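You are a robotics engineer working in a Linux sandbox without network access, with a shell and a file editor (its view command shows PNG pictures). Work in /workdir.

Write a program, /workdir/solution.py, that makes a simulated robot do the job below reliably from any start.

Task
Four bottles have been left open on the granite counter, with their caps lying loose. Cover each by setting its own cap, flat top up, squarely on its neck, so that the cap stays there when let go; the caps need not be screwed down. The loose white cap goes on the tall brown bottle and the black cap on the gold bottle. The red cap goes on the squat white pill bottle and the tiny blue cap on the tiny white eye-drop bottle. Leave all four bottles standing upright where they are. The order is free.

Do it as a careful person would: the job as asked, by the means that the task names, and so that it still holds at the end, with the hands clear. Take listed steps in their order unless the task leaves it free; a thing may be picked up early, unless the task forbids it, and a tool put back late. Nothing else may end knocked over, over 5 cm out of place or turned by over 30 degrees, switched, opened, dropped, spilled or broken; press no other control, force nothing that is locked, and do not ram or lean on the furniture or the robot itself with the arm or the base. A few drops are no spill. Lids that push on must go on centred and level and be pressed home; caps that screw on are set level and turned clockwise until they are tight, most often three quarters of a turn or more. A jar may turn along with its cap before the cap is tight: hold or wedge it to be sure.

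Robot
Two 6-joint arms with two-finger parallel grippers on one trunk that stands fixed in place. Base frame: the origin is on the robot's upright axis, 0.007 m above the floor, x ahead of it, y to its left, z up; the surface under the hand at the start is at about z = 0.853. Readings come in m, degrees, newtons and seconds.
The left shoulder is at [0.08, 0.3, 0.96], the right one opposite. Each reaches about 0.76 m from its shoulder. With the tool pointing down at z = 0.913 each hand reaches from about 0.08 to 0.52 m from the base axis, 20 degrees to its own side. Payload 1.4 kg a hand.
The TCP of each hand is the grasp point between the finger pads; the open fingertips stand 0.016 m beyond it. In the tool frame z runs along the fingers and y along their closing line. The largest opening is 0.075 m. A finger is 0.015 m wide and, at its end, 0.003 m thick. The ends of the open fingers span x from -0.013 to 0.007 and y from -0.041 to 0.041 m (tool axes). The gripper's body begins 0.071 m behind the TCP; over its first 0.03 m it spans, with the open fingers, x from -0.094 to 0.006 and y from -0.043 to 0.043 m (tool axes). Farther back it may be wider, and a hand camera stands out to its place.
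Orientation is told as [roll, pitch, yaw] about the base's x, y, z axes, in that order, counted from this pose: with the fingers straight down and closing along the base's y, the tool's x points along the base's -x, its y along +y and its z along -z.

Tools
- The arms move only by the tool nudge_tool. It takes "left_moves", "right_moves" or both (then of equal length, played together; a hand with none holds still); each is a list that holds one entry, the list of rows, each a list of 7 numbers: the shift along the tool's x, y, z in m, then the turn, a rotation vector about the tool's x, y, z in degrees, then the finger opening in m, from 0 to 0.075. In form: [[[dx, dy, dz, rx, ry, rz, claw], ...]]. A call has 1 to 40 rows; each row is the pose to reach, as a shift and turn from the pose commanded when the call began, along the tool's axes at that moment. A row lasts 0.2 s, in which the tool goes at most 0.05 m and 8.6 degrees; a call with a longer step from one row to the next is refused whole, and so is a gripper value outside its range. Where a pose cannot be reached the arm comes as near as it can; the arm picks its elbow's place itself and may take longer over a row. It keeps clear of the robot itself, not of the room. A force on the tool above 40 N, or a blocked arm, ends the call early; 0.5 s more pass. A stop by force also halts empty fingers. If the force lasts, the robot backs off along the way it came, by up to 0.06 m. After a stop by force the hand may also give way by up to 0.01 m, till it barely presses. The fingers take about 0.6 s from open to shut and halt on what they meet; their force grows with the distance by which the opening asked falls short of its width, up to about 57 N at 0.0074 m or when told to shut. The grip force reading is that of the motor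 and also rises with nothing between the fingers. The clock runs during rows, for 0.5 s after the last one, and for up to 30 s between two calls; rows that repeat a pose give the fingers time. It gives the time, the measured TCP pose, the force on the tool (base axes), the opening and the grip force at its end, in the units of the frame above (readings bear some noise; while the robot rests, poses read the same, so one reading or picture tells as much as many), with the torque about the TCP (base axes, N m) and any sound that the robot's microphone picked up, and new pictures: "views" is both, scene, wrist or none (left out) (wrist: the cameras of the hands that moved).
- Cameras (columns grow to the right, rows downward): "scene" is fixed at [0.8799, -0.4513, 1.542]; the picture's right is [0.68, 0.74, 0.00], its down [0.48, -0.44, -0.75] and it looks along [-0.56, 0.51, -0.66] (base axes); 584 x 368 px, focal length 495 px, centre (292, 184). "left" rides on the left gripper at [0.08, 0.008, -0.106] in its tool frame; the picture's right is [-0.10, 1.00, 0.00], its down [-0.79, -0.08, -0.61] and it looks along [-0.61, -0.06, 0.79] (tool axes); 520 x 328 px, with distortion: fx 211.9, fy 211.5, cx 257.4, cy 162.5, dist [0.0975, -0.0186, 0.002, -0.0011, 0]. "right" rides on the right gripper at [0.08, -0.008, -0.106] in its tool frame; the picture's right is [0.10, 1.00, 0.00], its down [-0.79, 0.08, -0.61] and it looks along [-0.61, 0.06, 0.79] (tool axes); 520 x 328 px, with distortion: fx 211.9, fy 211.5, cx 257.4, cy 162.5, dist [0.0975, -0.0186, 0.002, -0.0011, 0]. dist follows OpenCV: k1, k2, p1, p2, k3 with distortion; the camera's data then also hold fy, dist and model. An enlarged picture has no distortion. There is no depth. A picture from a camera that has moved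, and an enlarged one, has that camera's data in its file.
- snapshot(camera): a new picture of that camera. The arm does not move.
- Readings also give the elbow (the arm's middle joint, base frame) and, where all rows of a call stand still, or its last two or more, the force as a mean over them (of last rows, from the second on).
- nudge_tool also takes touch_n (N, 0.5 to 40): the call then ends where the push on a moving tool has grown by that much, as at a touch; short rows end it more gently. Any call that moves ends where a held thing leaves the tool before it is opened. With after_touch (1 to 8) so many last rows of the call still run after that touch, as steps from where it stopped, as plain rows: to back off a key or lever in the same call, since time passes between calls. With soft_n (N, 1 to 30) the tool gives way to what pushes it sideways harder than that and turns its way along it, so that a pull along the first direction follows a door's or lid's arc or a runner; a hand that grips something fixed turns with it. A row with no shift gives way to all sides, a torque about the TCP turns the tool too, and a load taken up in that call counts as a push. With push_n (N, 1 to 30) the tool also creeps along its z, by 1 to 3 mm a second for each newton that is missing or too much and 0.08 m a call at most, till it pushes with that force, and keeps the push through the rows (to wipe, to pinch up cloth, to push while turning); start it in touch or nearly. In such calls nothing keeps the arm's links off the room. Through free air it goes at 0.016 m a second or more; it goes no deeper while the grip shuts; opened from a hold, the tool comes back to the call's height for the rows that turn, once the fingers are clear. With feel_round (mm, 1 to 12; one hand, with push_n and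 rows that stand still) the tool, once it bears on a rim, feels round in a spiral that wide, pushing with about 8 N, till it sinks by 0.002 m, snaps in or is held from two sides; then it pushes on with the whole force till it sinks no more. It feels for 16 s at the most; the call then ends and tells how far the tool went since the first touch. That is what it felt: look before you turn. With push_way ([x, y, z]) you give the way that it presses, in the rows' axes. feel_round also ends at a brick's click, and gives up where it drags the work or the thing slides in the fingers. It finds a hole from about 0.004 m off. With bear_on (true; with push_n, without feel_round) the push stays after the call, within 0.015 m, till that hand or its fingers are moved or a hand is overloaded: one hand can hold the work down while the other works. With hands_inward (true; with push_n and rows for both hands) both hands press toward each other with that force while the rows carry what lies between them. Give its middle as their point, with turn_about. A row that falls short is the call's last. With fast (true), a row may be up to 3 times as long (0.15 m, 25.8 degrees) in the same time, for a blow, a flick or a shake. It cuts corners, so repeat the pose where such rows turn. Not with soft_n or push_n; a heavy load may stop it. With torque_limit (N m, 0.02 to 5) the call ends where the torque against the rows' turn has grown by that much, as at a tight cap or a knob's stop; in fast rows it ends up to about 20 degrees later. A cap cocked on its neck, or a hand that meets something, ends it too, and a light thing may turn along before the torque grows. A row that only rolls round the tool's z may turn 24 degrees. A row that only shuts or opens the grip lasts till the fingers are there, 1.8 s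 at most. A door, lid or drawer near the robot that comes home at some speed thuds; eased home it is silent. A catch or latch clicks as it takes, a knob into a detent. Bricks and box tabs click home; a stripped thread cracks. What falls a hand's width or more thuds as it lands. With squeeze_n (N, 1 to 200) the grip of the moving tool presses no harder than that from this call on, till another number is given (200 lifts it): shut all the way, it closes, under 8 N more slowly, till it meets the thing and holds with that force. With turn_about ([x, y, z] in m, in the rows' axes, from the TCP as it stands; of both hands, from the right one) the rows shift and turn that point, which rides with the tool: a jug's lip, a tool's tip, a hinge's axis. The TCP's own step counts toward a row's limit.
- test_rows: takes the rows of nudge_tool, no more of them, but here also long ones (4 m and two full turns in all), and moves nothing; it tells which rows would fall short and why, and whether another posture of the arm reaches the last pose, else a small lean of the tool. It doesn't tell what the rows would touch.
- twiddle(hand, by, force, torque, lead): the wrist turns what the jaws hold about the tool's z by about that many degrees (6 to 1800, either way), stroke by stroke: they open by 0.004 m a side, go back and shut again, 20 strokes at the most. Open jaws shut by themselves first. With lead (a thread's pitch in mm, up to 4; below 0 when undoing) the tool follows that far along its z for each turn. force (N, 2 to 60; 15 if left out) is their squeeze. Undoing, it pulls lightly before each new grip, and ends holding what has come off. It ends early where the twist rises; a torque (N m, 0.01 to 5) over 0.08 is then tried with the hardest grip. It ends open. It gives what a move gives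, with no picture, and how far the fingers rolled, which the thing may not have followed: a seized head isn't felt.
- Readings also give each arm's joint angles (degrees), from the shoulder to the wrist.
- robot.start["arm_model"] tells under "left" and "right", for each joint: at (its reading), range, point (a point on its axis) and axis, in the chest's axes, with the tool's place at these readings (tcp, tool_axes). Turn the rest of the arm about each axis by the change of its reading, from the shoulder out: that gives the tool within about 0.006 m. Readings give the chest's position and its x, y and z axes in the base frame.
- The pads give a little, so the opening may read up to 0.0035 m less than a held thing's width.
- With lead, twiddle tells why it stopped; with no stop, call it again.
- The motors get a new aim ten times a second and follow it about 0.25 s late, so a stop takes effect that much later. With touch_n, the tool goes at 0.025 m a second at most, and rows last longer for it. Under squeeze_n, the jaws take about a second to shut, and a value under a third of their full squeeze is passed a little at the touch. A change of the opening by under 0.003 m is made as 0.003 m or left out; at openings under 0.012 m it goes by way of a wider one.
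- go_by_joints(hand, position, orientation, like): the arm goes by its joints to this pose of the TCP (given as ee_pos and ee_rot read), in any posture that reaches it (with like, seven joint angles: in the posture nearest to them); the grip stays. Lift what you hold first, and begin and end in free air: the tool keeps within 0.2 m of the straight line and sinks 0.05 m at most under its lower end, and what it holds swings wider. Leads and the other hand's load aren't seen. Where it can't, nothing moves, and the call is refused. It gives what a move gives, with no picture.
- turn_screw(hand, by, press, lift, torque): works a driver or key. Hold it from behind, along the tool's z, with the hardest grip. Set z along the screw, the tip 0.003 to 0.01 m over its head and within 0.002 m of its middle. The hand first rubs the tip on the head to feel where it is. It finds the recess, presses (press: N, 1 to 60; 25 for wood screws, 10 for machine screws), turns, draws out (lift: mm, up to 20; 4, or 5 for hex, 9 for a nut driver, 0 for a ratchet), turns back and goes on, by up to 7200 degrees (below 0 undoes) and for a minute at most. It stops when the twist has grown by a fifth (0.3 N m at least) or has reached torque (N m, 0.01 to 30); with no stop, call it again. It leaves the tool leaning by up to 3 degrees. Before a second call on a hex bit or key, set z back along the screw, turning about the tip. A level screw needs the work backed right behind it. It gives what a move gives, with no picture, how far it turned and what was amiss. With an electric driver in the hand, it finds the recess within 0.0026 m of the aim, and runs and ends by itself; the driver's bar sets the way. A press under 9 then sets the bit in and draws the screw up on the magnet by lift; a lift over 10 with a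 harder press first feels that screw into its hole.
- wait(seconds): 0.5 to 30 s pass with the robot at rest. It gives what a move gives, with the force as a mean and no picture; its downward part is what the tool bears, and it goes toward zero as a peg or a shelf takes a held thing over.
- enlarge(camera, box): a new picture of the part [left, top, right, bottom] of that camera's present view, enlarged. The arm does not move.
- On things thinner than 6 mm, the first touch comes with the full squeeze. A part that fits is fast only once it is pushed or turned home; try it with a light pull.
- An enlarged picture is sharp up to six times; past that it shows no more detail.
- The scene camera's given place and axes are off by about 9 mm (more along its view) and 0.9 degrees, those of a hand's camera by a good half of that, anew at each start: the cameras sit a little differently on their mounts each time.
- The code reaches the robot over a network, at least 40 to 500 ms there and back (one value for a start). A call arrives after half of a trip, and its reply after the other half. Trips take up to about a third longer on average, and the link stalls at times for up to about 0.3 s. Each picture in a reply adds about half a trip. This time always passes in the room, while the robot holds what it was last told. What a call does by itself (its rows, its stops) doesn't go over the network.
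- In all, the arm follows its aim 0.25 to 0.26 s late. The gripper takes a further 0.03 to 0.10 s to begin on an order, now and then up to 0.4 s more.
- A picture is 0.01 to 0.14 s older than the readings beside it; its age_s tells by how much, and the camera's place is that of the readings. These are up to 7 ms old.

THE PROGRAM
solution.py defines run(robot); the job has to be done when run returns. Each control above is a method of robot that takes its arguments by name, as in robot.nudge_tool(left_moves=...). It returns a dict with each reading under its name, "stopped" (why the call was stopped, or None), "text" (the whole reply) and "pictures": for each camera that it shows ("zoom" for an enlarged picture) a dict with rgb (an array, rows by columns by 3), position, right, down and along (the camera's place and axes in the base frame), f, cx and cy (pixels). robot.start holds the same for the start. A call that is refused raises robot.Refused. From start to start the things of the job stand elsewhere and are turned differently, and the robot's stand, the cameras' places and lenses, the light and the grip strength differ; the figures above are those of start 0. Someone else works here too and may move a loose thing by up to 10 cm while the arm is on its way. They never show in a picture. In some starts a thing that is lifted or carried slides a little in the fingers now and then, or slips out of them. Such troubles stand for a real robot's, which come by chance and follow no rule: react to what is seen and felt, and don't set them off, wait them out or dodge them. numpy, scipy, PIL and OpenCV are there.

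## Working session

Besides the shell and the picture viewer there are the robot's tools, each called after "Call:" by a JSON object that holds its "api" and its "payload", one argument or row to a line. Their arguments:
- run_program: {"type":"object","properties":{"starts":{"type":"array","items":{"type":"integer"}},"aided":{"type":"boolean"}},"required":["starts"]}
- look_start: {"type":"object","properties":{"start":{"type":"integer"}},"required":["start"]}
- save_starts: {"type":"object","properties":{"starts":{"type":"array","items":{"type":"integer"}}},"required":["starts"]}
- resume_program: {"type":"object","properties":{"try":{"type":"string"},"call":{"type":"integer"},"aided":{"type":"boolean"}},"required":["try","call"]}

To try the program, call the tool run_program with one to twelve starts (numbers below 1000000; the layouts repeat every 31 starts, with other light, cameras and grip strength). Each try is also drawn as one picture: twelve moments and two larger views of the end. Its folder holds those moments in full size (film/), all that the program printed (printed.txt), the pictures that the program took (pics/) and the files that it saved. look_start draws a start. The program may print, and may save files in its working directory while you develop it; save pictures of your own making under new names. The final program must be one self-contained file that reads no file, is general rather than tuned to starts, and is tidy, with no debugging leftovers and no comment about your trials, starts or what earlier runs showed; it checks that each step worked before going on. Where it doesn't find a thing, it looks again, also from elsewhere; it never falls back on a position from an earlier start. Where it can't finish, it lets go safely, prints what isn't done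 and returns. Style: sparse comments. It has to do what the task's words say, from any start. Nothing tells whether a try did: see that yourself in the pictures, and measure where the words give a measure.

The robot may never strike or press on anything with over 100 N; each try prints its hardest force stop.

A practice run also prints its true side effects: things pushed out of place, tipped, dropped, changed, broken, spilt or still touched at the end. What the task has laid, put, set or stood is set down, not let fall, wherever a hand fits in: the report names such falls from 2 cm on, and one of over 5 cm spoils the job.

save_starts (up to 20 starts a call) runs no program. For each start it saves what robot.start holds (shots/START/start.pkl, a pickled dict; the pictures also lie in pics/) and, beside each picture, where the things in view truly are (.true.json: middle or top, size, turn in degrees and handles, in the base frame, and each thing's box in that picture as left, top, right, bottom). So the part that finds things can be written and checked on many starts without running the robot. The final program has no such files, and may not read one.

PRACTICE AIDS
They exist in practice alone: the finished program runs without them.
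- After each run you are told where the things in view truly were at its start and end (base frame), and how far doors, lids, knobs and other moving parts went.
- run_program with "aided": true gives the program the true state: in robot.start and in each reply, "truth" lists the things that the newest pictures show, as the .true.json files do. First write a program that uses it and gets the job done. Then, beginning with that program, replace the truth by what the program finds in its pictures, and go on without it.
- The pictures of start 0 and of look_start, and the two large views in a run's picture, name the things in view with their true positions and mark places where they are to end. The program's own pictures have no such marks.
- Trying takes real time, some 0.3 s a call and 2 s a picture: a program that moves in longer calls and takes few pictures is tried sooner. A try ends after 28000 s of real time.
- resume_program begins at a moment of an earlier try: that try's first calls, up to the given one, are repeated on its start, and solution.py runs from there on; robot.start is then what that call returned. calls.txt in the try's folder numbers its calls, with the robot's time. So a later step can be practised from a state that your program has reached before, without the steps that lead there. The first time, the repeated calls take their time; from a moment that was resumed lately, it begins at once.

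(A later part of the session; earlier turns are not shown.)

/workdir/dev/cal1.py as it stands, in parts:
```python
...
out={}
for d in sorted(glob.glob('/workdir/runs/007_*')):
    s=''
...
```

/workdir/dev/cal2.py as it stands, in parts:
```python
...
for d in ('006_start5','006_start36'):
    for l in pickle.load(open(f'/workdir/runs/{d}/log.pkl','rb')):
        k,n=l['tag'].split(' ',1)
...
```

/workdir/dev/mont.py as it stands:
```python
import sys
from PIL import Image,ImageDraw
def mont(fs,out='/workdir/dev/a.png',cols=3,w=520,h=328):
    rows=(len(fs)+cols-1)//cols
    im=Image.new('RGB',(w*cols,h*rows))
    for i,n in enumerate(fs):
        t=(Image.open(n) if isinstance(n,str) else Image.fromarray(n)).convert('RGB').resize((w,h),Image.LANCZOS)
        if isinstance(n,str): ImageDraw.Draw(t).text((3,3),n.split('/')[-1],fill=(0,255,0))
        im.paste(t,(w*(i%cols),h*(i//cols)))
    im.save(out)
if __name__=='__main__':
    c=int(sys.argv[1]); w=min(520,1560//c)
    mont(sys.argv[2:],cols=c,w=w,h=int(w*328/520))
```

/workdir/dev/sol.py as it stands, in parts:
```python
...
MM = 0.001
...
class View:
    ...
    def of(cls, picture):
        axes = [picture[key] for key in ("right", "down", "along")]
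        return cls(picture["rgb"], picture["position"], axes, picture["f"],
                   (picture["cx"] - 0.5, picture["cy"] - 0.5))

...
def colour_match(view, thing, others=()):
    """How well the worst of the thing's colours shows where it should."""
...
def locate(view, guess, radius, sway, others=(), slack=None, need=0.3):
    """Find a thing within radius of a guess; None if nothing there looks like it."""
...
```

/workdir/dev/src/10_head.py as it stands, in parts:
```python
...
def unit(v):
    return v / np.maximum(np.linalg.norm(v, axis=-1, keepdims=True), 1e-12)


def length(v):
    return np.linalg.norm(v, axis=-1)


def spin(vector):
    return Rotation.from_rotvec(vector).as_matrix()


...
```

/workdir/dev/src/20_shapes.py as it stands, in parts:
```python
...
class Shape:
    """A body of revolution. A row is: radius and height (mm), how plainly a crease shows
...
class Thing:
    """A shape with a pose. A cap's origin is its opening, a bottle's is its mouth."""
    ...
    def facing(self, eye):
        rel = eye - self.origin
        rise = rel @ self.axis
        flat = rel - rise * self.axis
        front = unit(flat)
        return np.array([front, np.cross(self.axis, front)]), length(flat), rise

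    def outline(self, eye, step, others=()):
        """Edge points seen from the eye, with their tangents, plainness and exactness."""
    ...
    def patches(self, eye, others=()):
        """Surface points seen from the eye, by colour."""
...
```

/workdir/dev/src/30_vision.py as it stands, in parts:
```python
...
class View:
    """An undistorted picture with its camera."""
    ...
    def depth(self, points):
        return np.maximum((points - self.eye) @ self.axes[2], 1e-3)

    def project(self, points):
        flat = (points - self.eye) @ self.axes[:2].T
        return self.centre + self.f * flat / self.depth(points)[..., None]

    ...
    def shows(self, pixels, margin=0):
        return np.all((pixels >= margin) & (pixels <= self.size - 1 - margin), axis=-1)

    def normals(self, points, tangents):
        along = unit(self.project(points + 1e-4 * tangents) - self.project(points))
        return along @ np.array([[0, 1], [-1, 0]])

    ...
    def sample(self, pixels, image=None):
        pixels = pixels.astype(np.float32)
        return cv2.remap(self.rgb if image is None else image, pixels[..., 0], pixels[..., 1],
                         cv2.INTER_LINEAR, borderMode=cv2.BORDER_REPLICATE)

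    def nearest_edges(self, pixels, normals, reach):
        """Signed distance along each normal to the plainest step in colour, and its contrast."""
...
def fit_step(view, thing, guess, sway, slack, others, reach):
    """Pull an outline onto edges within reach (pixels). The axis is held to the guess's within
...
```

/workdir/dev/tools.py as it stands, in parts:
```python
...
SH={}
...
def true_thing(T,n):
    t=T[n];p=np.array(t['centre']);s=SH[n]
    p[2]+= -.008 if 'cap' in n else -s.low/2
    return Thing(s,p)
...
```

```bash
cd /workdir/dev && cat > cal3.py <<'E'
from tools import *
from scipy.spatial import cKDTree
W=pickle.load(open('wseeds.pkl','rb'));S=pickle.load(open('seeds.pkl','rb'))
def mkb(n,p):
    s=SH[n];neck=s.r[4]/MM;H=-s.low/MM
    ri,ch,hn,rc,c1,c2,hc,rs,rb,hs=p
    return Shape(n,[(neck-ri,-16,0,0,None),(neck-ri,0,.8,.6,None),(neck-ch,0,.3,1,None),(neck,-ch,0,1,None),(neck,-hn,1,1,None),(neck+rc-c1,-hn,0,1,None),(neck+rc,-hn-c1,0,1,None),(neck+rc,-hc+c2,0,1,None),(neck+rc-c2,-hc,0,1,None),(neck+rs,-hc,1,.1,None),(rb,-hs,0,.3,None),(rb,2-H,0,.15,None),(rb-2,-H,0,.1,None),(0,-H,0,0,None)],-14,rb+6)
def mkc(n,p):
    r=SH[n].r[4]/MM;H,a,b,c=p
    return Shape(n,[(0,H,0,0,None),(r-a,H,0,1,None),(r-b,H-b,.3,1,None),(r,H-a,0,1,None),(r,c,0,1,None),(r-c,0,.5,1,None),(r-2,0,.5,.3,None),(r-2,14,0,0,None)],8,r+2)
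def run(n,mk,p,data):
    p=np.array(p,float)
    views=[View.of(x[0]) for x in data];poses=[(x[1],x[2]) for x in data]
    for it in range(3):
        Hh=np.eye(len(p))*4;g=np.zeros(len(p));sh=mk(n,p);shs=[mk(n,p+.05*e) for e in np.eye(len(p))];rs=[]
        for k,v in enumerate(views):
            t=g0=Thing(sh,*poses[k]);oth=data[k][3]
            for _ in range(2): t=fit_step(v,t,g0,3,.02,oth,2)
            poses[k]=(t.origin,t.axis);st=v.depth(t.origin)/v.f
            P,T,_,ex=t.outline(v.eye,3*st,oth);m=v.shows(v.project(P),5);P,T,ex=P[m],T[m],ex[m];u=v.project(P);nn=v.normals(P,T)
            miss,c=v.nearest_edges(u,nn,3);w=ex**2*c**2/(c**2+.15**2)/(1+ex*(miss/1.)**2)**2
            J=[]
            for e in np.eye(3): J.append(((v.project(P+e*1e-4)-u)*nn).sum(1))
            for e in t.facing(v.eye)[0]: J.append(((v.project(P+np.cross(e*1e-2,P-t.origin))-u)*nn).sum(1))
            A=np.array(J).T;B=[]
            for s2 in shs:
                Q,T2,_,_=Thing(s2,t.origin,t.axis).outline(v.eye,.5*st);d,i=cKDTree(np.c_[Q,np.abs(T2@t.axis)*.002]).query(np.c_[P,np.abs(T@t.axis)*.002])
                b=((v.project(Q[i])-u)*nn).sum(1)/.05;w=w*(d<st*.6+1e-4);B.append(b)
            B=np.array(B).T;M=np.linalg.pinv((A.T*w)@A);B=B-A@M@((A.T*w)@B);r=miss-A@M@((A.T*w)@miss)
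            Hh+=(B.T*w)@B;g+=(B.T*w)@r;rs.append(np.sqrt(np.average(r**2,weights=w)))
        p+=np.linalg.solve(Hh,g);p=np.maximum(p,.06)
    print(n,len(data),p,np.mean(rs).round(2))
for n in SH:
    dw=[(x[0],x[1],x[2],[Thing(SH[n+' cap'],*c) for c in x[3]]) for x in W[n] if x[4]>.75]
    ds=[(x[0],x[1],x[2],[]) for x in S[n] if x[4]>.66][:9]
    for data in (dw,ds):
        if 'cap' in n: run(n,mkc,[16,1.2,.4,.2],data)
        else: run(n,mkb,[2,.4,16,3,.4,.4,18,.1,SH[n].radius/MM,-SH[n].h[10]/MM],data)
E
time python3 cal3.py
```

```text
peroxide 6 [ 1.89  0.28 15.75  3.02  0.87  0.17 17.79  0.07 32.51 41.67] 0.34
peroxide 9 [ 1.84  0.06 15.62  3.12  0.74  0.73 18.2   0.28 32.65 40.6 ] 0.29
peroxide cap 4 [15.87  1.67  0.48  0.5 ] 0.34
peroxide cap 9 [16.    1.27  0.25  0.7 ] 0.29
fish oil 8 [ 2.14  0.81 15.82  2.76  0.53  0.29 17.83  0.25 27.73 38.03] 0.32
fish oil 9 [ 2.03  1.31 15.29  2.67  0.72  0.41 17.46  0.15 27.54 37.39] 0.38
fish oil cap 5 [16.48  1.54  0.51  0.61] 0.31
fish oil cap 9 [15.86  1.78  0.47  0.55] 0.21
pain relief 8 [ 2.06  0.11 15.37  2.7   0.68  0.17 17.33  0.28 20.99 32.79] 0.32
pain relief 9 [ 2.09  0.17 15.56  2.79  0.87  0.58 17.8   0.13 20.99 33.5 ] 0.26
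pain relief cap 8 [16.17  1.1   0.39  0.46] 0.34
pain relief cap 9 [16.02  1.59  0.49  0.27] 0.22
eye drops 8 [ 2.04  0.32 15.36  2.77  1.02  0.46 17.5   0.06 13.19 27.58] 0.3
eye drops 9 [ 2.09  0.15 15.47  2.77  0.93  0.6  17.78  0.09 12.96 26.96] 0.26
eye drops cap 10 [16.33  1.51  0.44  0.76] 0.35
eye drops cap 9 [16.01  1.23  0.39  0.36] 0.19
real	0m27.786s
user	0m27.134s
sys	0m0.771s
```

```bash
cd /workdir/dev && cat > cal4.py <<'E'
from tools import *
from scipy.optimize import least_squares
R={n:[] for n in SH};col={}
for d in sorted(glob.glob('/workdir/runs/007_*')):
    A=[];B=[];N=[];s=''
    for l in pickle.load(open(d+'/log.pkl','rb')):
        if l['tag'] in SH:
            v=View.of(l['pic']);t0=true_thing(l['truth'],l['tag']);t=locate(v,t0,.05,1,slack=.02,need=.1)
            s+=f' {t.support:.2f}/{colour_match(v,t):.2f}' if t else ' none'
            if t and t.support>.55:
                A.append(t.middle-v.eye);B.append(t0.middle);N.append(l['tag'])
                for c,P in t.patches(v.eye): col.setdefault((l['tag'],c),[]).append(np.median(v.sample(v.project(P)[None])[0],0))
    A=np.array(A);B=np.array(B)
    r=least_squares(lambda x:np.r_[(unit((B-v.eye-x[:3])@spin(x[3:]))-unit(A)).ravel()/4e-4,x[:3]/.01,x[3:]/.015],np.zeros(6))
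    print(d[-7:],s,r.x[:3]*1000,np.degrees(r.x[3:]))
    for n,a,b in zip(N,A,B): R[n].append(length(b-v.eye-r.x[:3])/length(a))
for n in R: print(n,len(R[n]),np.round(np.median(R[n]),4),np.round(np.std(R[n]),4))
W=pickle.load(open('wseeds.pkl','rb'))
for n in W:
    for x in W[n]:
        v=View.of(x[0])
        if x[4]>.55:
            for c,P in Thing(SH[n],x[1],x[2]).patches(v.eye): col[(n,c)].append(np.median(v.sample(v.project(P)[None])[0],0))
for k,c in col.items():
    c=np.array(c);L=np.log(c+6);w=L[:,0]-L[:,1];y=L[:,1]-L[:,2];q=lambda x:np.percentile(x,[0,50,100])
    print(k,'G',q(c[:,1]),'warm',q(w),'yel',q(y),'w-y',q(w-y))
E
time python3 cal4.py
```

```text
_start1  0.90/0.96 0.70/1.00 0.91/0.60 0.94/0.92 0.89/0.95 0.95/1.00 0.84/0.98 0.93/1.00 [ 9.29 -4.92 13.48] [-0.24 -0.59 -0.15]
start10  0.93/0.62 0.63/0.95 0.87/0.72 0.96/0.92 0.81/0.72 0.90/0.90 0.88/0.81 0.94/0.73 [ 8.02  3.11 11.55] [ 1.2  -0.4   0.15]
start14  0.90/0.99 0.12/0.86 0.66/0.41 0.94/0.85 0.82/0.84 0.93/0.96 0.87/0.65 0.94/0.81 [ 6.07 -1.49  6.32] [ 0.13  0.04 -0.34]
start16  0.93/0.96 0.77/0.99 0.69/0.42 0.93/0.91 0.89/0.84 0.93/1.00 0.82/0.78 0.93/0.80 [ 2.8  -2.67  3.06] [ 0.01  0.11 -0.55]
start19  0.86/0.90 0.72/1.00 0.43/0.32 0.96/0.96 0.88/0.91 0.95/1.00 0.88/0.93 0.94/1.00 [ 7.59 -2.45 -5.26] [-0.54  0.18  0.39]
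start21  0.89/0.93 0.78/1.00 0.57/0.38 0.94/0.93 0.90/0.73 0.94/1.00 0.86/0.81 0.92/1.00 [-2.15 -9.75 -7.81] [-0.84  0.21  0.54]
start27  0.83/0.82 0.86/0.98 0.43/0.32 0.94/0.77 0.84/0.87 0.94/0.99 0.74/0.73 0.91/0.95 [-3.18  8.71 -8.27] [-0.42  0.72 -0.37]
_start3  0.90/0.97 0.72/0.89 0.83/0.77 none 0.82/0.96 0.94/1.00 0.81/0.98 0.95/1.00 [18.86 -7.18  7.45] [-0.49  0.37 -0.  ]
start35  0.92/0.85 0.78/1.00 0.81/0.61 0.91/0.91 0.88/0.87 0.94/1.00 0.79/0.97 0.94/1.00 [ 8.8  10.31 -8.15] [1.5  0.27 0.22]
start38  0.91/0.82 0.74/0.98 0.88/0.60 0.94/0.79 0.90/0.78 0.93/0.97 0.89/0.72 0.93/0.82 [-5.39 -2.47 -4.59] [-0.01 -0.82  0.1 ]
_start6  0.87/0.95 0.67/1.00 0.68/0.42 none 0.90/0.90 0.63/0.61 0.87/0.98 0.94/1.00 [-20.6   -2.55 -19.56] [-0.32 -1.12  0.03]
_start8  0.92/0.96 0.77/0.96 0.89/0.59 0.93/0.73 0.85/0.80 0.87/0.87 0.88/0.63 0.94/0.95 [-0.65  3.74 10.46] [ 0.   -0.24 -0.97]
peroxide 12 0.9956 0.0037
peroxide cap 11 0.9911 0.0032
fish oil 10 1.0129 0.0161
fish oil cap 10 1.0067 0.0042
pain relief 12 1.0005 0.0029
pain relief cap 12 0.9931 0.0057
eye drops 12 1.008 0.0072
eye drops cap 12 0.9973 0.0036
('peroxide', 'brown') G [26.55 34.52 77.1 ] warm [0.47 0.55 0.63] yel [0.35 0.49 0.58] w-y [-0.06  0.06  0.2 ]
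('peroxide', 'white') G [113.1  134.91 237.18] warm [0.04 0.13 0.17] yel [0.04 0.13 0.16] w-y [-0.05  0.01  0.05]
('peroxide cap', 'white') G [ 66.71  91.   175.52] warm [0.08 0.16 0.24] yel [0.06 0.14 0.25] w-y [-0.11  0.01  0.1 ]
('fish oil', 'gold') G [ 61.21  92.06 167.77] warm [0.2  0.35 0.44] yel [0.66 0.78 0.9 ] w-y [-0.53 -0.43 -0.33]
('fish oil', 'black') G [ 6.97 14.34 46.51] warm [0.27 0.37 0.71] yel [0.21 0.37 0.63] w-y [-0.19  0.03  0.26]
('fish oil cap', 'black') G [ 8.12 10.97 36.99] warm [0.2  0.26 0.38] yel [0.1  0.22 0.37] w-y [-0.07  0.07  0.17]
('pain relief', 'white') G [106.51 174.84 227.21] warm [0.05 0.1  0.29] yel [0.05 0.1  0.21] w-y [-0.11 -0.01  0.19]
('pain relief', 'red') G [17.02 33.5  69.  ] warm [0.87 1.13 1.33] yel [0.1  0.19 0.43] w-y [0.69 0.93 1.16]
('pain relief cap', 'red') G [10.36 17.35 54.67] warm [1.05 1.26 1.44] yel [0.13 0.25 0.42] w-y [0.79 0.99 1.21]
('eye drops', 'white') G [111.95 187.2  221.62] warm [-0.06  0.05  0.18] yel [-0.1   0.08  0.19] w-y [-0.08 -0.    0.06]
('eye drops', 'blue') G [ 43.46  77.13 116.78] warm [-0.32 -0.24 -0.08] yel [-0.44 -0.37 -0.23] w-y [-0.03  0.12  0.22]
('eye drops cap', 'blue') G [28.51 55.46 83.05] warm [-0.41 -0.23  0.02] yel [-0.51 -0.37 -0.21] w-y [0.07 0.17 0.38]
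real	0m6.881s
user	0m6.432s
sys	0m0.601s
```

```bash
cd /workdir; ls; ls dev dev/src runs; cat dev/src/10_head.py dev/src/20_shapes.py
```

```text
dev
pics
runs
shots
solution.py
start0
dev:
__pycache__
a.png
an1.py
an2.py
base.py
build.sh
cal1.py
cal2.py
cal3.py
cal4.py
lay.py
m0.png
m1.png
m2.png
m3.png
mont.py
reach.py
seeds.pkl
sol.py
src
tools.py
v1.py
v2.py
wseeds.pkl

dev/src:
10_head.py
20_shapes.py
30_vision.py
35_search.py

runs:
003_start0
004_start0
005_start0
006_start36
006_start5
007_start1
007_start10
007_start14
007_start16
007_start19
007_start21
007_start27
007_start3
007_start35
007_start38
007_start6
007_start8
"""Set four loose caps on their bottles, lining each one up with its neck by sight."""
import itertools

import cv2
import numpy as np
from scipy.spatial.transform import Rotation

MM = 0.001
UP = np.array([0.0, 0.0, 1.0])
COUNTER_Z = 0.858
WORK_AREA = np.array([[0.34, -0.50], [0.84, 0.56]])
CAP_HEIGHT = 16 * MM
SEAT_DEPTH = 10 * MM


def unit(v):
    return v / np.maximum(np.linalg.norm(v, axis=-1, keepdims=True), 1e-12)


def length(v):
    return np.linalg.norm(v, axis=-1)


def spin(vector):
    return Rotation.from_rotvec(vector).as_matrix()


def turn_onto(a, b):
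    axis = np.cross(a, b)
    return spin(unit(axis) * np.arctan2(length(axis), a @ b))


def degrees_between(a, b):
    return np.degrees(np.arctan2(length(np.cross(a, b)), a @ b))


def ramp(x, low, high):
    return np.clip((x - low) / (high - low), 0, 1)


# ---------------------------------------------------------------- shapes

class Shape:
    """A body of revolution. A row is: radius and height (mm), how plainly a crease shows
    there, how exact the outline is, and the colour of the band up to the next row."""

    def __init__(self, name, rows, focus, span):
        self.name = name
        self.r, self.h = np.array([row[:2] for row in rows]).T * MM
        self.crease, self.trust = np.array([row[2:4] for row in rows]).T
        self.colours = [row[4] for row in rows]
        self.normals = unit(np.c_[-np.diff(self.h), np.diff(self.r)])
        self.radius, self.low, self.high = self.r.max(), self.h.min(), self.h.max()
        self.focus, self.span = focus * MM, span * MM
        outer = slice(np.flatnonzero(self.h == self.high)[-1], np.argmin(self.h) + 1)
        self.wall = (self.h[outer] - 1e-8 * np.arange(len(self.h))[outer])[::-1], self.r[outer][::-1]


def cap_shape(name, r, colour):
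    return Shape(name, [
        (0, 16, 0, 0, None), (r - 1.2, 16, 0, 1, None), (r - 0.4, 15.6, 0.3, 1, None),
        (r, 14.8, 0, 1, colour), (r, 0, 0.5, 1, None), (r - 2, 0, 0.5, 0.3, None),
        (r - 2, 14, 0, 0, None)], focus=8, span=r + 2)


def bottle_shape(name, neck, collar, body, shoulder, height, colour, collar_colour):
    return Shape(name, [
        (neck - 2, -16, 0, 0, None), (neck - 2, 0, 0.8, 0.4, None), (neck - 0.4, 0, 0.3, 1, None),
        (neck, -0.4, 0, 1, colour), (neck, -16, 1, 1, collar_colour),
        (collar - 0.4, -16, 0, 1, None), (collar, -16.4, 0, 1, collar_colour),
        (collar, -17.6, 0, 1, None), (collar - 0.4, -18, 0, 1, None), (neck, -18, 1, 0.1, colour),
        (body, -shoulder, 0, 0.15, None), (body, 2 - height, 0, 0.15, None),
        (body - 2, -height, 0, 0.1, None), (0, -height, 0, 0, None)], focus=-14, span=body + 6)


class Thing:
    """A shape with a pose. A cap's origin is its opening, a bottle's is its mouth."""

    def __init__(self, shape, origin, axis=UP, support=0.0):
        self.shape, self.origin, self.axis = shape, np.array(origin, float), unit(axis)
        self.support = support

    @property
    def middle(self):
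        return self.origin + self.shape.focus * self.axis

    def moved(self, shift, turn=np.eye(3), about=np.zeros(3)):
        return Thing(self.shape, about + turn @ (self.origin - about) + shift, turn @ self.axis,
                     self.support)

    def hides(self, points, eye):
        shape = self.shape
        way = unit(eye - points)
        rel = points - self.origin
        flat, flat_way = (v - np.outer(v @ self.axis, self.axis) for v in (rel, way))
        speed = np.maximum(length(flat_way), 0.2)
        nearest = -(flat * flat_way).sum(1) / speed ** 2
        first = np.maximum(nearest - shape.radius / speed, 0.3 * MM)
        last = np.maximum(nearest + shape.radius / speed, first)
        t = first[:, None] + (last - first)[:, None] * np.linspace(0, 1, 30) ** 2
        h = (rel @ self.axis)[:, None] + t * (way @ self.axis)[:, None]
        r = length(flat[:, None] + t[..., None] * flat_way[:, None])
        within = (h > shape.low + 0.05 * MM) & (h < shape.high - 0.05 * MM)
        return (within & (r < np.interp(h, *shape.wall) - 0.2 * MM)).any(1)

    def facing(self, eye):
        rel = eye - self.origin
        rise = rel @ self.axis
        flat = rel - rise * self.axis
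        front = unit(flat)
        return np.array([front, np.cross(self.axis, front)]), length(flat), rise

    def outline(self, eye, step, others=()):
        """Edge points seen from the eye, with their tangents, plainness and exactness."""
        s = self.shape
        basis, away, rise = self.facing(eye)
        lean = s.normals[:, 0] * away
        level = s.normals[:, 1] * (rise - s.h[:-1]) - s.normals[:, 0] * s.r[:-1]
        parts = []
        for i in range(1, len(s.r) - 1):
            angle = np.linspace(0, 2 * np.pi, max(12, int(2 * np.pi * s.r[i] / step)), False)
            before, after = (lean[k] * np.cos(angle) + level[k] > 0 for k in (i - 1, i))
            convex = np.linalg.det(s.normals[i - 1:i + 1]) < 0
            plain = np.where(before & after, s.crease[i], (before ^ after) & convex)
            out = np.c_[np.cos(angle), np.sin(angle)][plain > 0] @ basis
            plain = plain[plain > 0]
            parts.append((s.r[i] * out + s.h[i] * self.axis, np.cross(self.axis, out), plain,
                          plain * s.trust[i]))
            if lean[i] > abs(level[i]):
                cos = -level[i] / lean[i]
                for sin in np.sqrt(1 - cos ** 2) * np.array([1, -1]):
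                    out = np.array([cos, sin]) @ basis
                    a, b = (s.r[k] * out + s.h[k] * self.axis for k in (i, i + 1))
                    n = int(length(np.cross(b - a, unit(eye - self.origin))) / step + 0.5)
                    t = (np.arange(n)[:, None] + 0.5) / max(n, 1)
                    parts.append((a + t * (b - a), np.tile(unit(b - a), (n, 1)), np.ones(n),
                                  np.full(n, s.trust[i])))
        points, tangents, plain, exact = (np.concatenate(x) for x in zip(*parts))
        points = points + self.origin
        seen = ~np.any([thing.hides(points, eye) for thing in (self, *others)], axis=0)
        return points[seen], tangents[seen], plain[seen], exact[seen]

    def patches(self, eye, others=()):
        """Surface points seen from the eye, by colour."""
        s = self.shape
        basis = self.facing(eye)[0]
        angle = np.linspace(-1.1, 1.1, 7)
        out = np.c_[np.cos(angle), np.sin(angle)] @ basis
        found = {}
        for i, colour in enumerate(s.colours):
            for t in (0.3, 0.7) if colour else ():
                r, h = (v[i] + t * (v[i + 1] - v[i]) for v in (s.r, s.h))
                found.setdefault(colour, []).append(self.origin + r * out + h * self.axis)
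        for colour, points in found.items():
            points = np.concatenate(points)
            hidden = np.any([thing.hides(points, eye) for thing in (self, *others)], axis=0)
            if not hidden.all():
                yield colour, points[~hidden]


PAIRS = [
    (cap_shape("white cap", 20.0, "white"),
     bottle_shape("brown bottle", 17.0, 20.0, 32.3, 42, 148, "brown", "white")),
    (cap_shape("black cap", 18.0, "black"),
     bottle_shape("gold bottle", 15.0, 18.0, 28.3, 39, 103, "gold", "black")),
    (cap_shape("red cap", 14.5, "red"),
     bottle_shape("pill bottle", 11.5, 14.5, 21.3, 33, 73, "white", "red")),
    (cap_shape("blue cap", 10.0, "blue"),
     bottle_shape("eye-drop bottle", 7.0, 10.0, 13.3, 27, 58, "white", "blue")),
]
```

```bash
cd /workdir; cat dev/src/30_vision.py dev/src/35_search.py
```

```text
# ---------------------------------------------------------------- vision

class View:
    """An undistorted picture with its camera."""

    def __init__(self, rgb, eye, axes, f, centre):
        self.rgb = np.asarray(rgb, np.float32)
        self.eye, self.axes, self.f = np.array(eye, float), np.array(axes, float), f
        self.centre = np.array(centre, float)
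        self.size = np.array(self.rgb.shape[1::-1])
        self.cache = {}

    @classmethod
    def of(cls, picture):
        axes = [picture[key] for key in ("right", "down", "along")]
        return cls(picture["rgb"], picture["position"], axes, picture["f"],
                   (picture["cx"] - 0.5, picture["cy"] - 0.5))

    def depth(self, points):
        return np.maximum((points - self.eye) @ self.axes[2], 1e-3)

    def project(self, points):
        flat = (points - self.eye) @ self.axes[:2].T
        return self.centre + self.f * flat / self.depth(points)[..., None]

    def point_at(self, pixel, depth):
        return self.eye + depth * np.append((pixel - self.centre) / self.f, 1) @ self.axes

    def shows(self, pixels, margin=0):
        return np.all((pixels >= margin) & (pixels <= self.size - 1 - margin), axis=-1)

    def normals(self, points, tangents):
        along = unit(self.project(points + 1e-4 * tangents) - self.project(points))
        return along @ np.array([[0, 1], [-1, 0]])

    def halved(self):
        if "half" not in self.cache:
            width, height = self.size // 2
            rgb = cv2.resize(self.rgb[:2 * height, :2 * width], (width, height),
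                             interpolation=cv2.INTER_AREA)
            self.cache["half"] = View(rgb, self.eye, self.axes, self.f / 2, self.centre / 2 - 0.25)
        return self.cache["half"]

    def pyramid(self, thing):
        """This picture and halvings of it, coarsest first, down to where the thing is small."""
        levels = [self]
        while thing.shape.r[4] * levels[0].f / self.depth(thing.origin) > 44 and len(levels) < 4:
            levels.insert(0, levels[0].halved())
        return levels

    def sample(self, pixels, image=None):
        pixels = pixels.astype(np.float32)
        return cv2.remap(self.rgb if image is None else image, pixels[..., 0], pixels[..., 1],
                         cv2.INTER_LINEAR, borderMode=cv2.BORDER_REPLICATE)

    def nearest_edges(self, pixels, normals, reach):
        """Signed distance along each normal to the plainest step in colour, and its contrast."""
        steps = np.arange(-2 * reach - 6, 2 * reach + 7) / 2
        line = pixels[:, None] + steps[:, None] * normals[:, None]
        along = (normals @ np.array([[0, 1], [-1, 0]]))[:, None]
        strip = np.mean([self.sample(line + k * along) for k in range(-2, 3)], axis=0)
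        strip, steps, n = np.log(strip + 50), steps[5:-5], len(steps)
        contrast = length(sum(w * (strip[:, 5 + k:n - 5 + k] - strip[:, 5 - k:n - 5 - k])
                              for k, w in enumerate((0.3, 0.3, 0.2, 0.13, 0.07), 1)))
        peaks = contrast[:, 1:-1] >= np.maximum(contrast[:, :-2], contrast[:, 2:])
        best = 1 + np.argmax((contrast * np.exp(-0.8 * (steps / reach) ** 2))[:, 1:-1] * peaks, 1)
        a, b, c = (contrast[np.arange(len(best)), best + k] for k in (-1, 0, 1))
        peak = b >= np.maximum(a, c)
        return steps[best] + 0.25 * peak * (c - a) / np.maximum(2 * b - a - c, 1e-6), b * peak


def edge_field(rgb):
    """Edge directions as doubled angles, with a strength that saturates."""
    smooth = cv2.GaussianBlur(np.log(rgb + 50), (0, 0), 0.6)
    gx, gy = cv2.Sobel(smooth, -1, 1, 0) / 8, cv2.Sobel(smooth, -1, 0, 1) / 8
    field = np.dstack([(gx ** 2 - gy ** 2).sum(2), (2 * gx * gy).sum(2)])
    return field / ((gx ** 2 + gy ** 2).sum(2) + 0.035 ** 2)[..., None]


def edge_match(view, thing, others=()):
    """The share of the thing's outline along which the picture has edges."""
    view = view.pyramid(thing)[:2][-1]
    if "edges" not in view.cache:
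        view.cache["edges"] = edge_field(view.rgb)
    points, tangents, _, exact = thing.outline(view.eye, 3 * view.depth(thing.origin) / view.f, others)
    pixels = view.project(points)
    weights = exact ** 2 * view.shows(pixels, 2)
    if weights.sum() <= 0.4 * (exact ** 2).sum():
        return 0.0
    x, y = view.normals(points, tangents).T
    field = view.sample(pixels[None], view.cache["edges"])[0]
    return np.average((x ** 2 - y ** 2) * field[:, 0] + 2 * x * y * field[:, 1], weights=weights)


def fit_step(view, thing, guess, sway, slack, others, reach):
    """Pull an outline onto edges within reach (pixels). The axis is held to the guess's within
    about sway degrees, and the distance from the camera within about slack."""
    points, tangents, _, exact = thing.outline(view.eye, 4 * view.depth(thing.origin) / view.f, others)
    shown = view.shows(view.project(points), 4)
    if shown.sum() < 12:
        return thing
    points, exact = points[shown], exact[shown]
    pixels, normals = view.project(points), view.normals(points, tangents[shown])
    miss, contrast = view.nearest_edges(pixels, normals, reach)
    sure = exact ** 2 * contrast ** 2 / (contrast ** 2 + 0.15 ** 2)
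    outward = ((pixels - view.centre) * normals).sum(1)
    pull = view.f * normals @ view.axes[:2] - np.outer(outward, view.axes[2])
    pull /= view.depth(points)[:, None]
    hinges, sight = thing.facing(view.eye)[0], unit(thing.origin - view.eye)
    jacobian = np.c_[pull, np.cross(points - thing.origin, pull) @ hinges.T]
    prior = np.zeros((5, 5))
    prior[:3, :3] = np.eye(3) / 0.1 ** 2 + np.outer(sight, sight) / slack ** 2
    prior[3:, 3:] = np.eye(2) / np.radians(sway) ** 2
    back = np.r_[guess.origin - thing.origin, hinges @ np.cross(thing.axis, guess.axis)]
    change = np.zeros(5)
    for width in reach * np.array([0.7, 0.5, 0.4, 0.4]):
        weight = sure / (1 + exact * ((miss - jacobian @ change) / width) ** 2) ** 2
        change = np.linalg.solve((jacobian.T * weight) @ jacobian + prior,
                                 jacobian.T @ (weight * miss) + prior @ back)
    return thing.moved(change[:3], spin(change[3:] @ hinges), thing.origin)


def likeness(rgb, colour):
    red, green, blue = np.moveaxis(np.log(rgb + 6), -1, 0)
    warm, yellow = red - green, green - blue
    if colour == "red":
        return ramp(warm - yellow, 0.25, 0.6)
    if colour == "blue":
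        return ramp(blue - red, 0.0, 0.25) * ramp(-yellow, 0.03, 0.18)
    if colour == "gold":
        return ramp(yellow - warm, 0.15, 0.4)
    if colour == "brown":
        return ramp(warm, 0.25, 0.42) * ramp(warm - yellow, -0.15, 0.05) * ramp(warm - yellow, 1.0, 0.7)
    if colour == "black":
        return ramp(rgb.max(-1), 120, 55) * ramp(abs(warm) + abs(yellow), 1.0, 0.7)
    return ramp(rgb[..., 1], 20, 60) * ramp(abs(warm - 0.1), 0.3, 0.15) * ramp(abs(yellow - 0.15), 0.45, 0.2)


def colour_match(view, thing, others=()):
    """How well the worst of the thing's colours shows where it should."""
    marks = [1.0]
    for colour, points in thing.patches(view.eye, others):
        pixels = view.project(points)
        pixels = pixels[view.shows(pixels)]
        marks.append(likeness(view.sample(pixels[None]), colour).mean() if len(pixels) else 0)
    return min(marks) if len(marks) > 1 else 0.0


def search(view, guesses, radius, others=()):
    """Slide each guess over the picture by up to radius (m); give the matches, best first."""
    first = guesses[0]
    per_metre = view.f / view.depth(first.origin)
    zoom = min(1.0, 17 / (per_metre * first.shape.r[4]))
    slide = int(min(radius * per_metre, view.size[0]) * zoom) + 1
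    half = slide + int(2.2 * first.shape.span * per_metre * zoom) + 3
    corner = view.project(first.middle) * zoom - half
    blur = round(0.45 * np.sqrt(1 / zoom ** 2 - 1), 1)
    if blur not in view.cache:
        view.cache[blur] = cv2.GaussianBlur(view.rgb, (0, 0), blur) if blur else view.rgb
    warp = np.c_[zoom * np.eye(2), -corner]
    size = (2 * half + 1,) * 2
    crop = cv2.warpAffine(view.cache[blur], warp, size, borderMode=cv2.BORDER_REPLICATE)
    inside = cv2.warpAffine(np.ones(view.rgb.shape[:2], np.float32), warp, size)
    field = cv2.GaussianBlur(edge_field(crop), (0, 0), 0.5) * inside[..., None]
    colours = {c: likeness(crop, c) * inside for c in set(first.shape.colours) if c}

    def windows(image, points):
        for x, y in np.round(view.project(points) * zoom - corner).astype(int):
            fits = slide <= min(x, y) and max(x, y) <= 2 * half - slide
            yield image[y - slide:y + slide + 1, x - slide:x + slide + 1] if fits else None

    found = []
    for guess in guesses:
        points, tangents, plain, exact = guess.outline(view.eye, 2.5 / (per_metre * zoom), others)
        x, y = view.normals(points, tangents).T
        weights = np.sqrt(plain * exact)
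        doubled = (np.c_[x ** 2 - y ** 2, 2 * x * y] * weights[:, None]).astype(np.float32)
        score, total = np.zeros((2 * slide + 1,) * 2, np.float32), 1e-6
        for window, (a, b), weight in zip(windows(field, points), doubled, weights):
            if window is not None:
                score += a * window[..., 0] + b * window[..., 1]
                total += weight
        for colour, points in guess.patches(view.eye, others):
            seen = [w for w in windows(colours[colour], points) if w is not None]
            score *= 0.15 + 0.85 * sum(seen) / max(len(seen), 1)
        y, x = np.unravel_index(score.argmax(), score.shape)
        pixel = view.project(guess.middle) + (np.array([x, y]) - slide) / zoom
        middle = view.point_at(pixel, view.depth(guess.middle))
        turn = turn_onto(guess.middle - view.eye, middle - view.eye)
        found.append(guess.moved(middle - guess.middle, turn, guess.middle))
        found[-1].support = float(score[y, x] / total)
    return sorted(found, key=lambda thing: -thing.support)


def variants(view, thing, stretch, sway):
    """The thing nearer and farther by up to a share stretch, and leaning by up to sway degrees."""
    hinges = thing.facing(view.eye)[0]
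    leans = np.radians(np.linspace(-sway, sway, 3)) if sway > 3 else [0]
    steps = sorted(range(-round(stretch / 0.05), round(stretch / 0.05) + 1), key=abs)
    return [thing.moved((thing.origin - view.eye) * (1.05 ** k - 1), spin(np.array(lean) @ hinges),
                        thing.origin)
            for k in steps for lean in itertools.product(leans, leans)]


def locate(view, guess, radius, sway, others=(), slack=None, need=0.3):
    """Find a thing within radius of a guess; None if nothing there looks like it."""
    slack = slack or radius
    stretch = min(0.3, slack / length(guess.origin - view.eye))
    levels = view.pyramid(guess)

    def fit(thing, level, reaches):
        for reach in reaches:
            thing = fit_step(level, thing, guess, sway, slack, others, reach)
        thing.support = edge_match(view, thing, others)
        thing.support *= ramp(colour_match(view, thing, others), 0.15, 0.5)
        return thing

    seeds = search(view, variants(view, guess, stretch, sway), radius, others)[:6]
    best = max((fit(seed, levels[0], (3, 3, 2)) for seed in seeds), key=lambda t: t.support)
    for level in levels:
        best = fit(best, level, (2, 2))
    return best if best.support > need else None
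```

```bash
cd /workdir; cat dev/base.py dev/tools.py dev/lay.py dev/mont.py dev/build.sh; cat solution.py
```

```text
import numpy as np, pickle
from scipy.spatial.transform import Rotation as Rot
FLIP=np.diag([-1.,1,-1])
def tool_R(tilt,az,roll=0): return Rot.from_euler('xyz',[roll,-tilt,az],degrees=True).as_matrix()@FLIP
def pose(r,h): return np.array(r[h+'_ee_pos']),Rot.from_euler('xyz',r[h+'_ee_rot'],degrees=True).as_matrix()@FLIP
def proj(pic,p):
    d=np.array(p)-pic['position']
    return np.stack([pic['cx']+pic['f']*(d@pic['right'])/(d@pic['along']),pic['cy']+pic['f']*(d@pic['down'])/(d@pic['along'])],-1)
class A:
    def __init__(s,robot,h):
        s.rb=robot;s.h=h;s.r=robot.start;s.p,s.R=pose(s.r,h);s.w=.075
    def path(s,wps,w=None,step=.03,**k):
        if w is not None: s.w=w
        rows=[];p,R=s.p,s.R
        for q,Q in wps:
            q=np.array(q,float);rv=Rot.from_matrix(R.T@Q).as_rotvec()
            n=int(max(np.linalg.norm(q-p)/step,np.degrees(np.linalg.norm(rv))/6)+1)
            for i in range(1,n+1):
                pp=p+(q-p)*i/n;RR=R@Rot.from_rotvec(rv*i/n).as_matrix()
                rows.append([*map(float,s.R.T@(pp-s.p)),*map(float,Rot.from_matrix(s.R.T@RR).as_rotvec(degrees=True)),s.w])
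            p,R=q,Q
        s.r=s.rb.nudge_tool(**{s.h+'_moves':[rows]},**k);s.p,s.R=p,R
        for l in s.r['text'].split('\n'):
            if 'reach' in l or 'stop' in l or 'sound' in l: print(l)
        return s.r
    def go(s,p,R=None,**k): return s.path([(p,s.R if R is None else R)],**k)
    def err(s):
        p,R=pose(s.r,s.h)
        return np.round((p-s.p)*1000,1),np.round(Rot.from_matrix(R@s.R.T).as_rotvec(degrees=True),2)
def zoom(robot,cam,u,z):
    W,H=(584,368) if cam=='scene' else (520,328)
    w,h=W/z,H/z
    l=float(np.clip(u[0]-w/2,0,W-w));t=float(np.clip(u[1]-h/2,0,H-h))
    return robot.enlarge(camera=cam,box=[l,t,l+w,t+h])
class Kin:
    def __init__(s,start,h):
        m=start['arm_model'][h];k=[0,1,3,4,5,6];c=np.array(start['chest position'])
        s.at=np.radians(m['at'])[k];s.pt=np.array(m['point'])[k]+c;s.ax=np.array(m['axis'])[k];s.ax/=np.linalg.norm(s.ax,axis=1)[:,None]
        s.tcp=np.array(m['tcp'])+c;s.R=Rot.from_matrix(np.array(m['tool_axes']).T).as_matrix()
    def fk(s,q):
        R=np.eye(3);t=np.zeros(3);P=[];X=[]
        for i in range(6):
            P.append(R@s.pt[i]+t);X.append(R@s.ax[i])
            Q=Rot.from_rotvec(s.ax[i]*(q[i]-s.at[i])).as_matrix()
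            t=t+R@(s.pt[i]-Q@s.pt[i]);R=R@Q
        p=R@s.tcp+t;P=np.array(P);X=np.array(X)
        return p,R@s.R,np.vstack([np.cross(X,p-P).T,X.T])
    def ik(s,p,R,q):
        q=np.array(q)
        for _ in range(8):
            a,B,J=s.fk(q);q=q+np.linalg.solve(J,np.r_[p-a,Rot.from_matrix(R@B.T).as_rotvec()])
        return q
def joints(r,h): return np.radians(r[h+'_joint angles'])[[0,1,3,4,5,6]]
import sys,pickle,glob; sys.path.insert(0,'/workdir/dev')
from sol import *
import sol
from mont import mont
np.set_printoptions(precision=2,suppress=True,linewidth=200)
TN=['peroxide','fish oil','pain relief','eye drops']
SH={}
for n,(c,b) in zip(TN,PAIRS): SH[n]=b;SH[n+' cap']=c
def true_thing(T,n):
    t=T[n];p=np.array(t['centre']);s=SH[n]
    p[2]+= -.008 if 'cap' in n else -s.low/2
    return Thing(s,p)
def draw(view,things,scale=2,crop=None,flip=False,text=None,edges=False):
    im=cv2.resize(np.clip(view.rgb,0,255).astype(np.uint8),None,fx=scale,fy=scale,interpolation=cv2.INTER_CUBIC)
    for t in things:
        if t is None: continue
        P,_,pl,ex=t.outline(view.eye,5*view.depth(t.origin)/view.f,[o for o in things if o is not t and o is not None])
        for u,e in zip(view.project(P),ex):
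            cv2.circle(im,tuple(int(v) for v in np.clip(np.round(((u+.5)*scale-.5)*16),-1e6,1e6)),16,(0,255,0) if e>.6 else (0,255,255),-1,cv2.LINE_AA,4)
    if crop:
        t=things[0];u=view.project(t.middle)*scale;r=crop*t.shape.span*view.f/view.depth(t.origin)*scale
        im=cv2.getRectSubPix(im,(int(2*r),int(2*r)),tuple(map(float,u)))
    if flip: im=np.ascontiguousarray(im[::-1,::-1])
    if text: cv2.putText(im,text,(4,int(im.shape[0]*.07)+4),0,im.shape[1]/800+.15,(255,0,255),1+im.shape[1]//400)
    return im
import pickle,json,glob,sys,numpy as np
N=['peroxide','peroxide cap','fish oil','fish oil cap','pain relief','pain relief cap','eye drops','eye drops cap']
def truth(s):
    T={}
    for c in ('left','right','scene'):
        for t in json.load(open(f'shots/{s}/pics/000_{c}.true.json'))['things']:
            T[t['name']]=t
    return T
if __name__=='__main__':
  for s in range(40):
    d=pickle.load(open(f'shots/{s}/start.pkl','rb'));T=truth(s)
    print(s,'cam',d['pictures']['scene']['position'],d['pictures']['scene']['f'],'L',d['left_ee_pos'],'R',d['right_ee_pos'], 'z',T['peroxide']['foot_top_z'][0])
    print('    ',' '.join((f"{T[n]['centre'][0]:.2f},{T[n]['centre'][1]:.2f}" if n in T else '   ---   ')+('|' if i%2 else '') for i,n in enumerate(N)), [ (int(T[n]['size'][0]*1000),int(T[n]['size'][2]*1000)) if n in T else None for n in N], [T[n]['tilt'] for n in N if n in T and T[n]['tilt']])
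import sys
from PIL import Image,ImageDraw
def mont(fs,out='/workdir/dev/a.png',cols=3,w=520,h=328):
    rows=(len(fs)+cols-1)//cols
    im=Image.new('RGB',(w*cols,h*rows))
    for i,n in enumerate(fs):
        t=(Image.open(n) if isinstance(n,str) else Image.fromarray(n)).convert('RGB').resize((w,h),Image.LANCZOS)
        if isinstance(n,str): ImageDraw.Draw(t).text((3,3),n.split('/')[-1],fill=(0,255,0))
        im.paste(t,(w*(i%cols),h*(i//cols)))
    im.save(out)
if __name__=='__main__':
    c=int(sys.argv[1]); w=min(520,1560//c)
    mont(sys.argv[2:],cols=c,w=w,h=int(w*328/520))
#!/bin/bash
cd /workdir; cat dev/src/*.py > dev/sol.py
import sys; sys.path.insert(0,'/workdir/dev')
from base import *
def run(robot):
    log=[]
    arms={h:A(robot,h) for h in ('left','right')}
    sc=robot.start['pictures']['scene'];T={}
    def upd(r):
        for t in r.get('truth',[]): T[t['name']]=t
    upd(robot.start)
    for a in arms.values():
        s=1 if a.h=='left' else -1
        a.path([(a.p+[-.02,0,.11],a.R),([.28,.34*s,1.12],tool_R(30,-10*s))],w=.045)
    def add(tag,cam,r):
        upd(r);log.append(dict(tag=tag,cam=cam,pic=list(r['pictures'].values())[0],read={k:v for k,v in a.r.items() if k!='pictures'}))
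    add('full','scene',robot.snapshot(camera='scene'))
    for cam,W,H in (('scene',584,368),('left',520,328),('right',520,328)):
        for i in (0,1):
            for j in (0,1): add('tile',cam,robot.enlarge(camera=cam,box=[i*W/2,j*H/2,(i+1)*W/2,(j+1)*H/2]))
        if cam!='scene': add('tips',cam,zoom(robot,cam,[257,150],4))
    for n in ['peroxide','peroxide cap','fish oil','fish oil cap','pain relief','pain relief cap','eye drops','eye drops cap']:
        p=np.array(T[n]['centre']); p[2]=T[n]['foot_top_z'][1]-0.012
        add(n,'scene',zoom(robot,'scene',proj(sc,p),5))
    for l in log: l['truth']=T
    pickle.dump(log,open('log.pkl','wb'))
```

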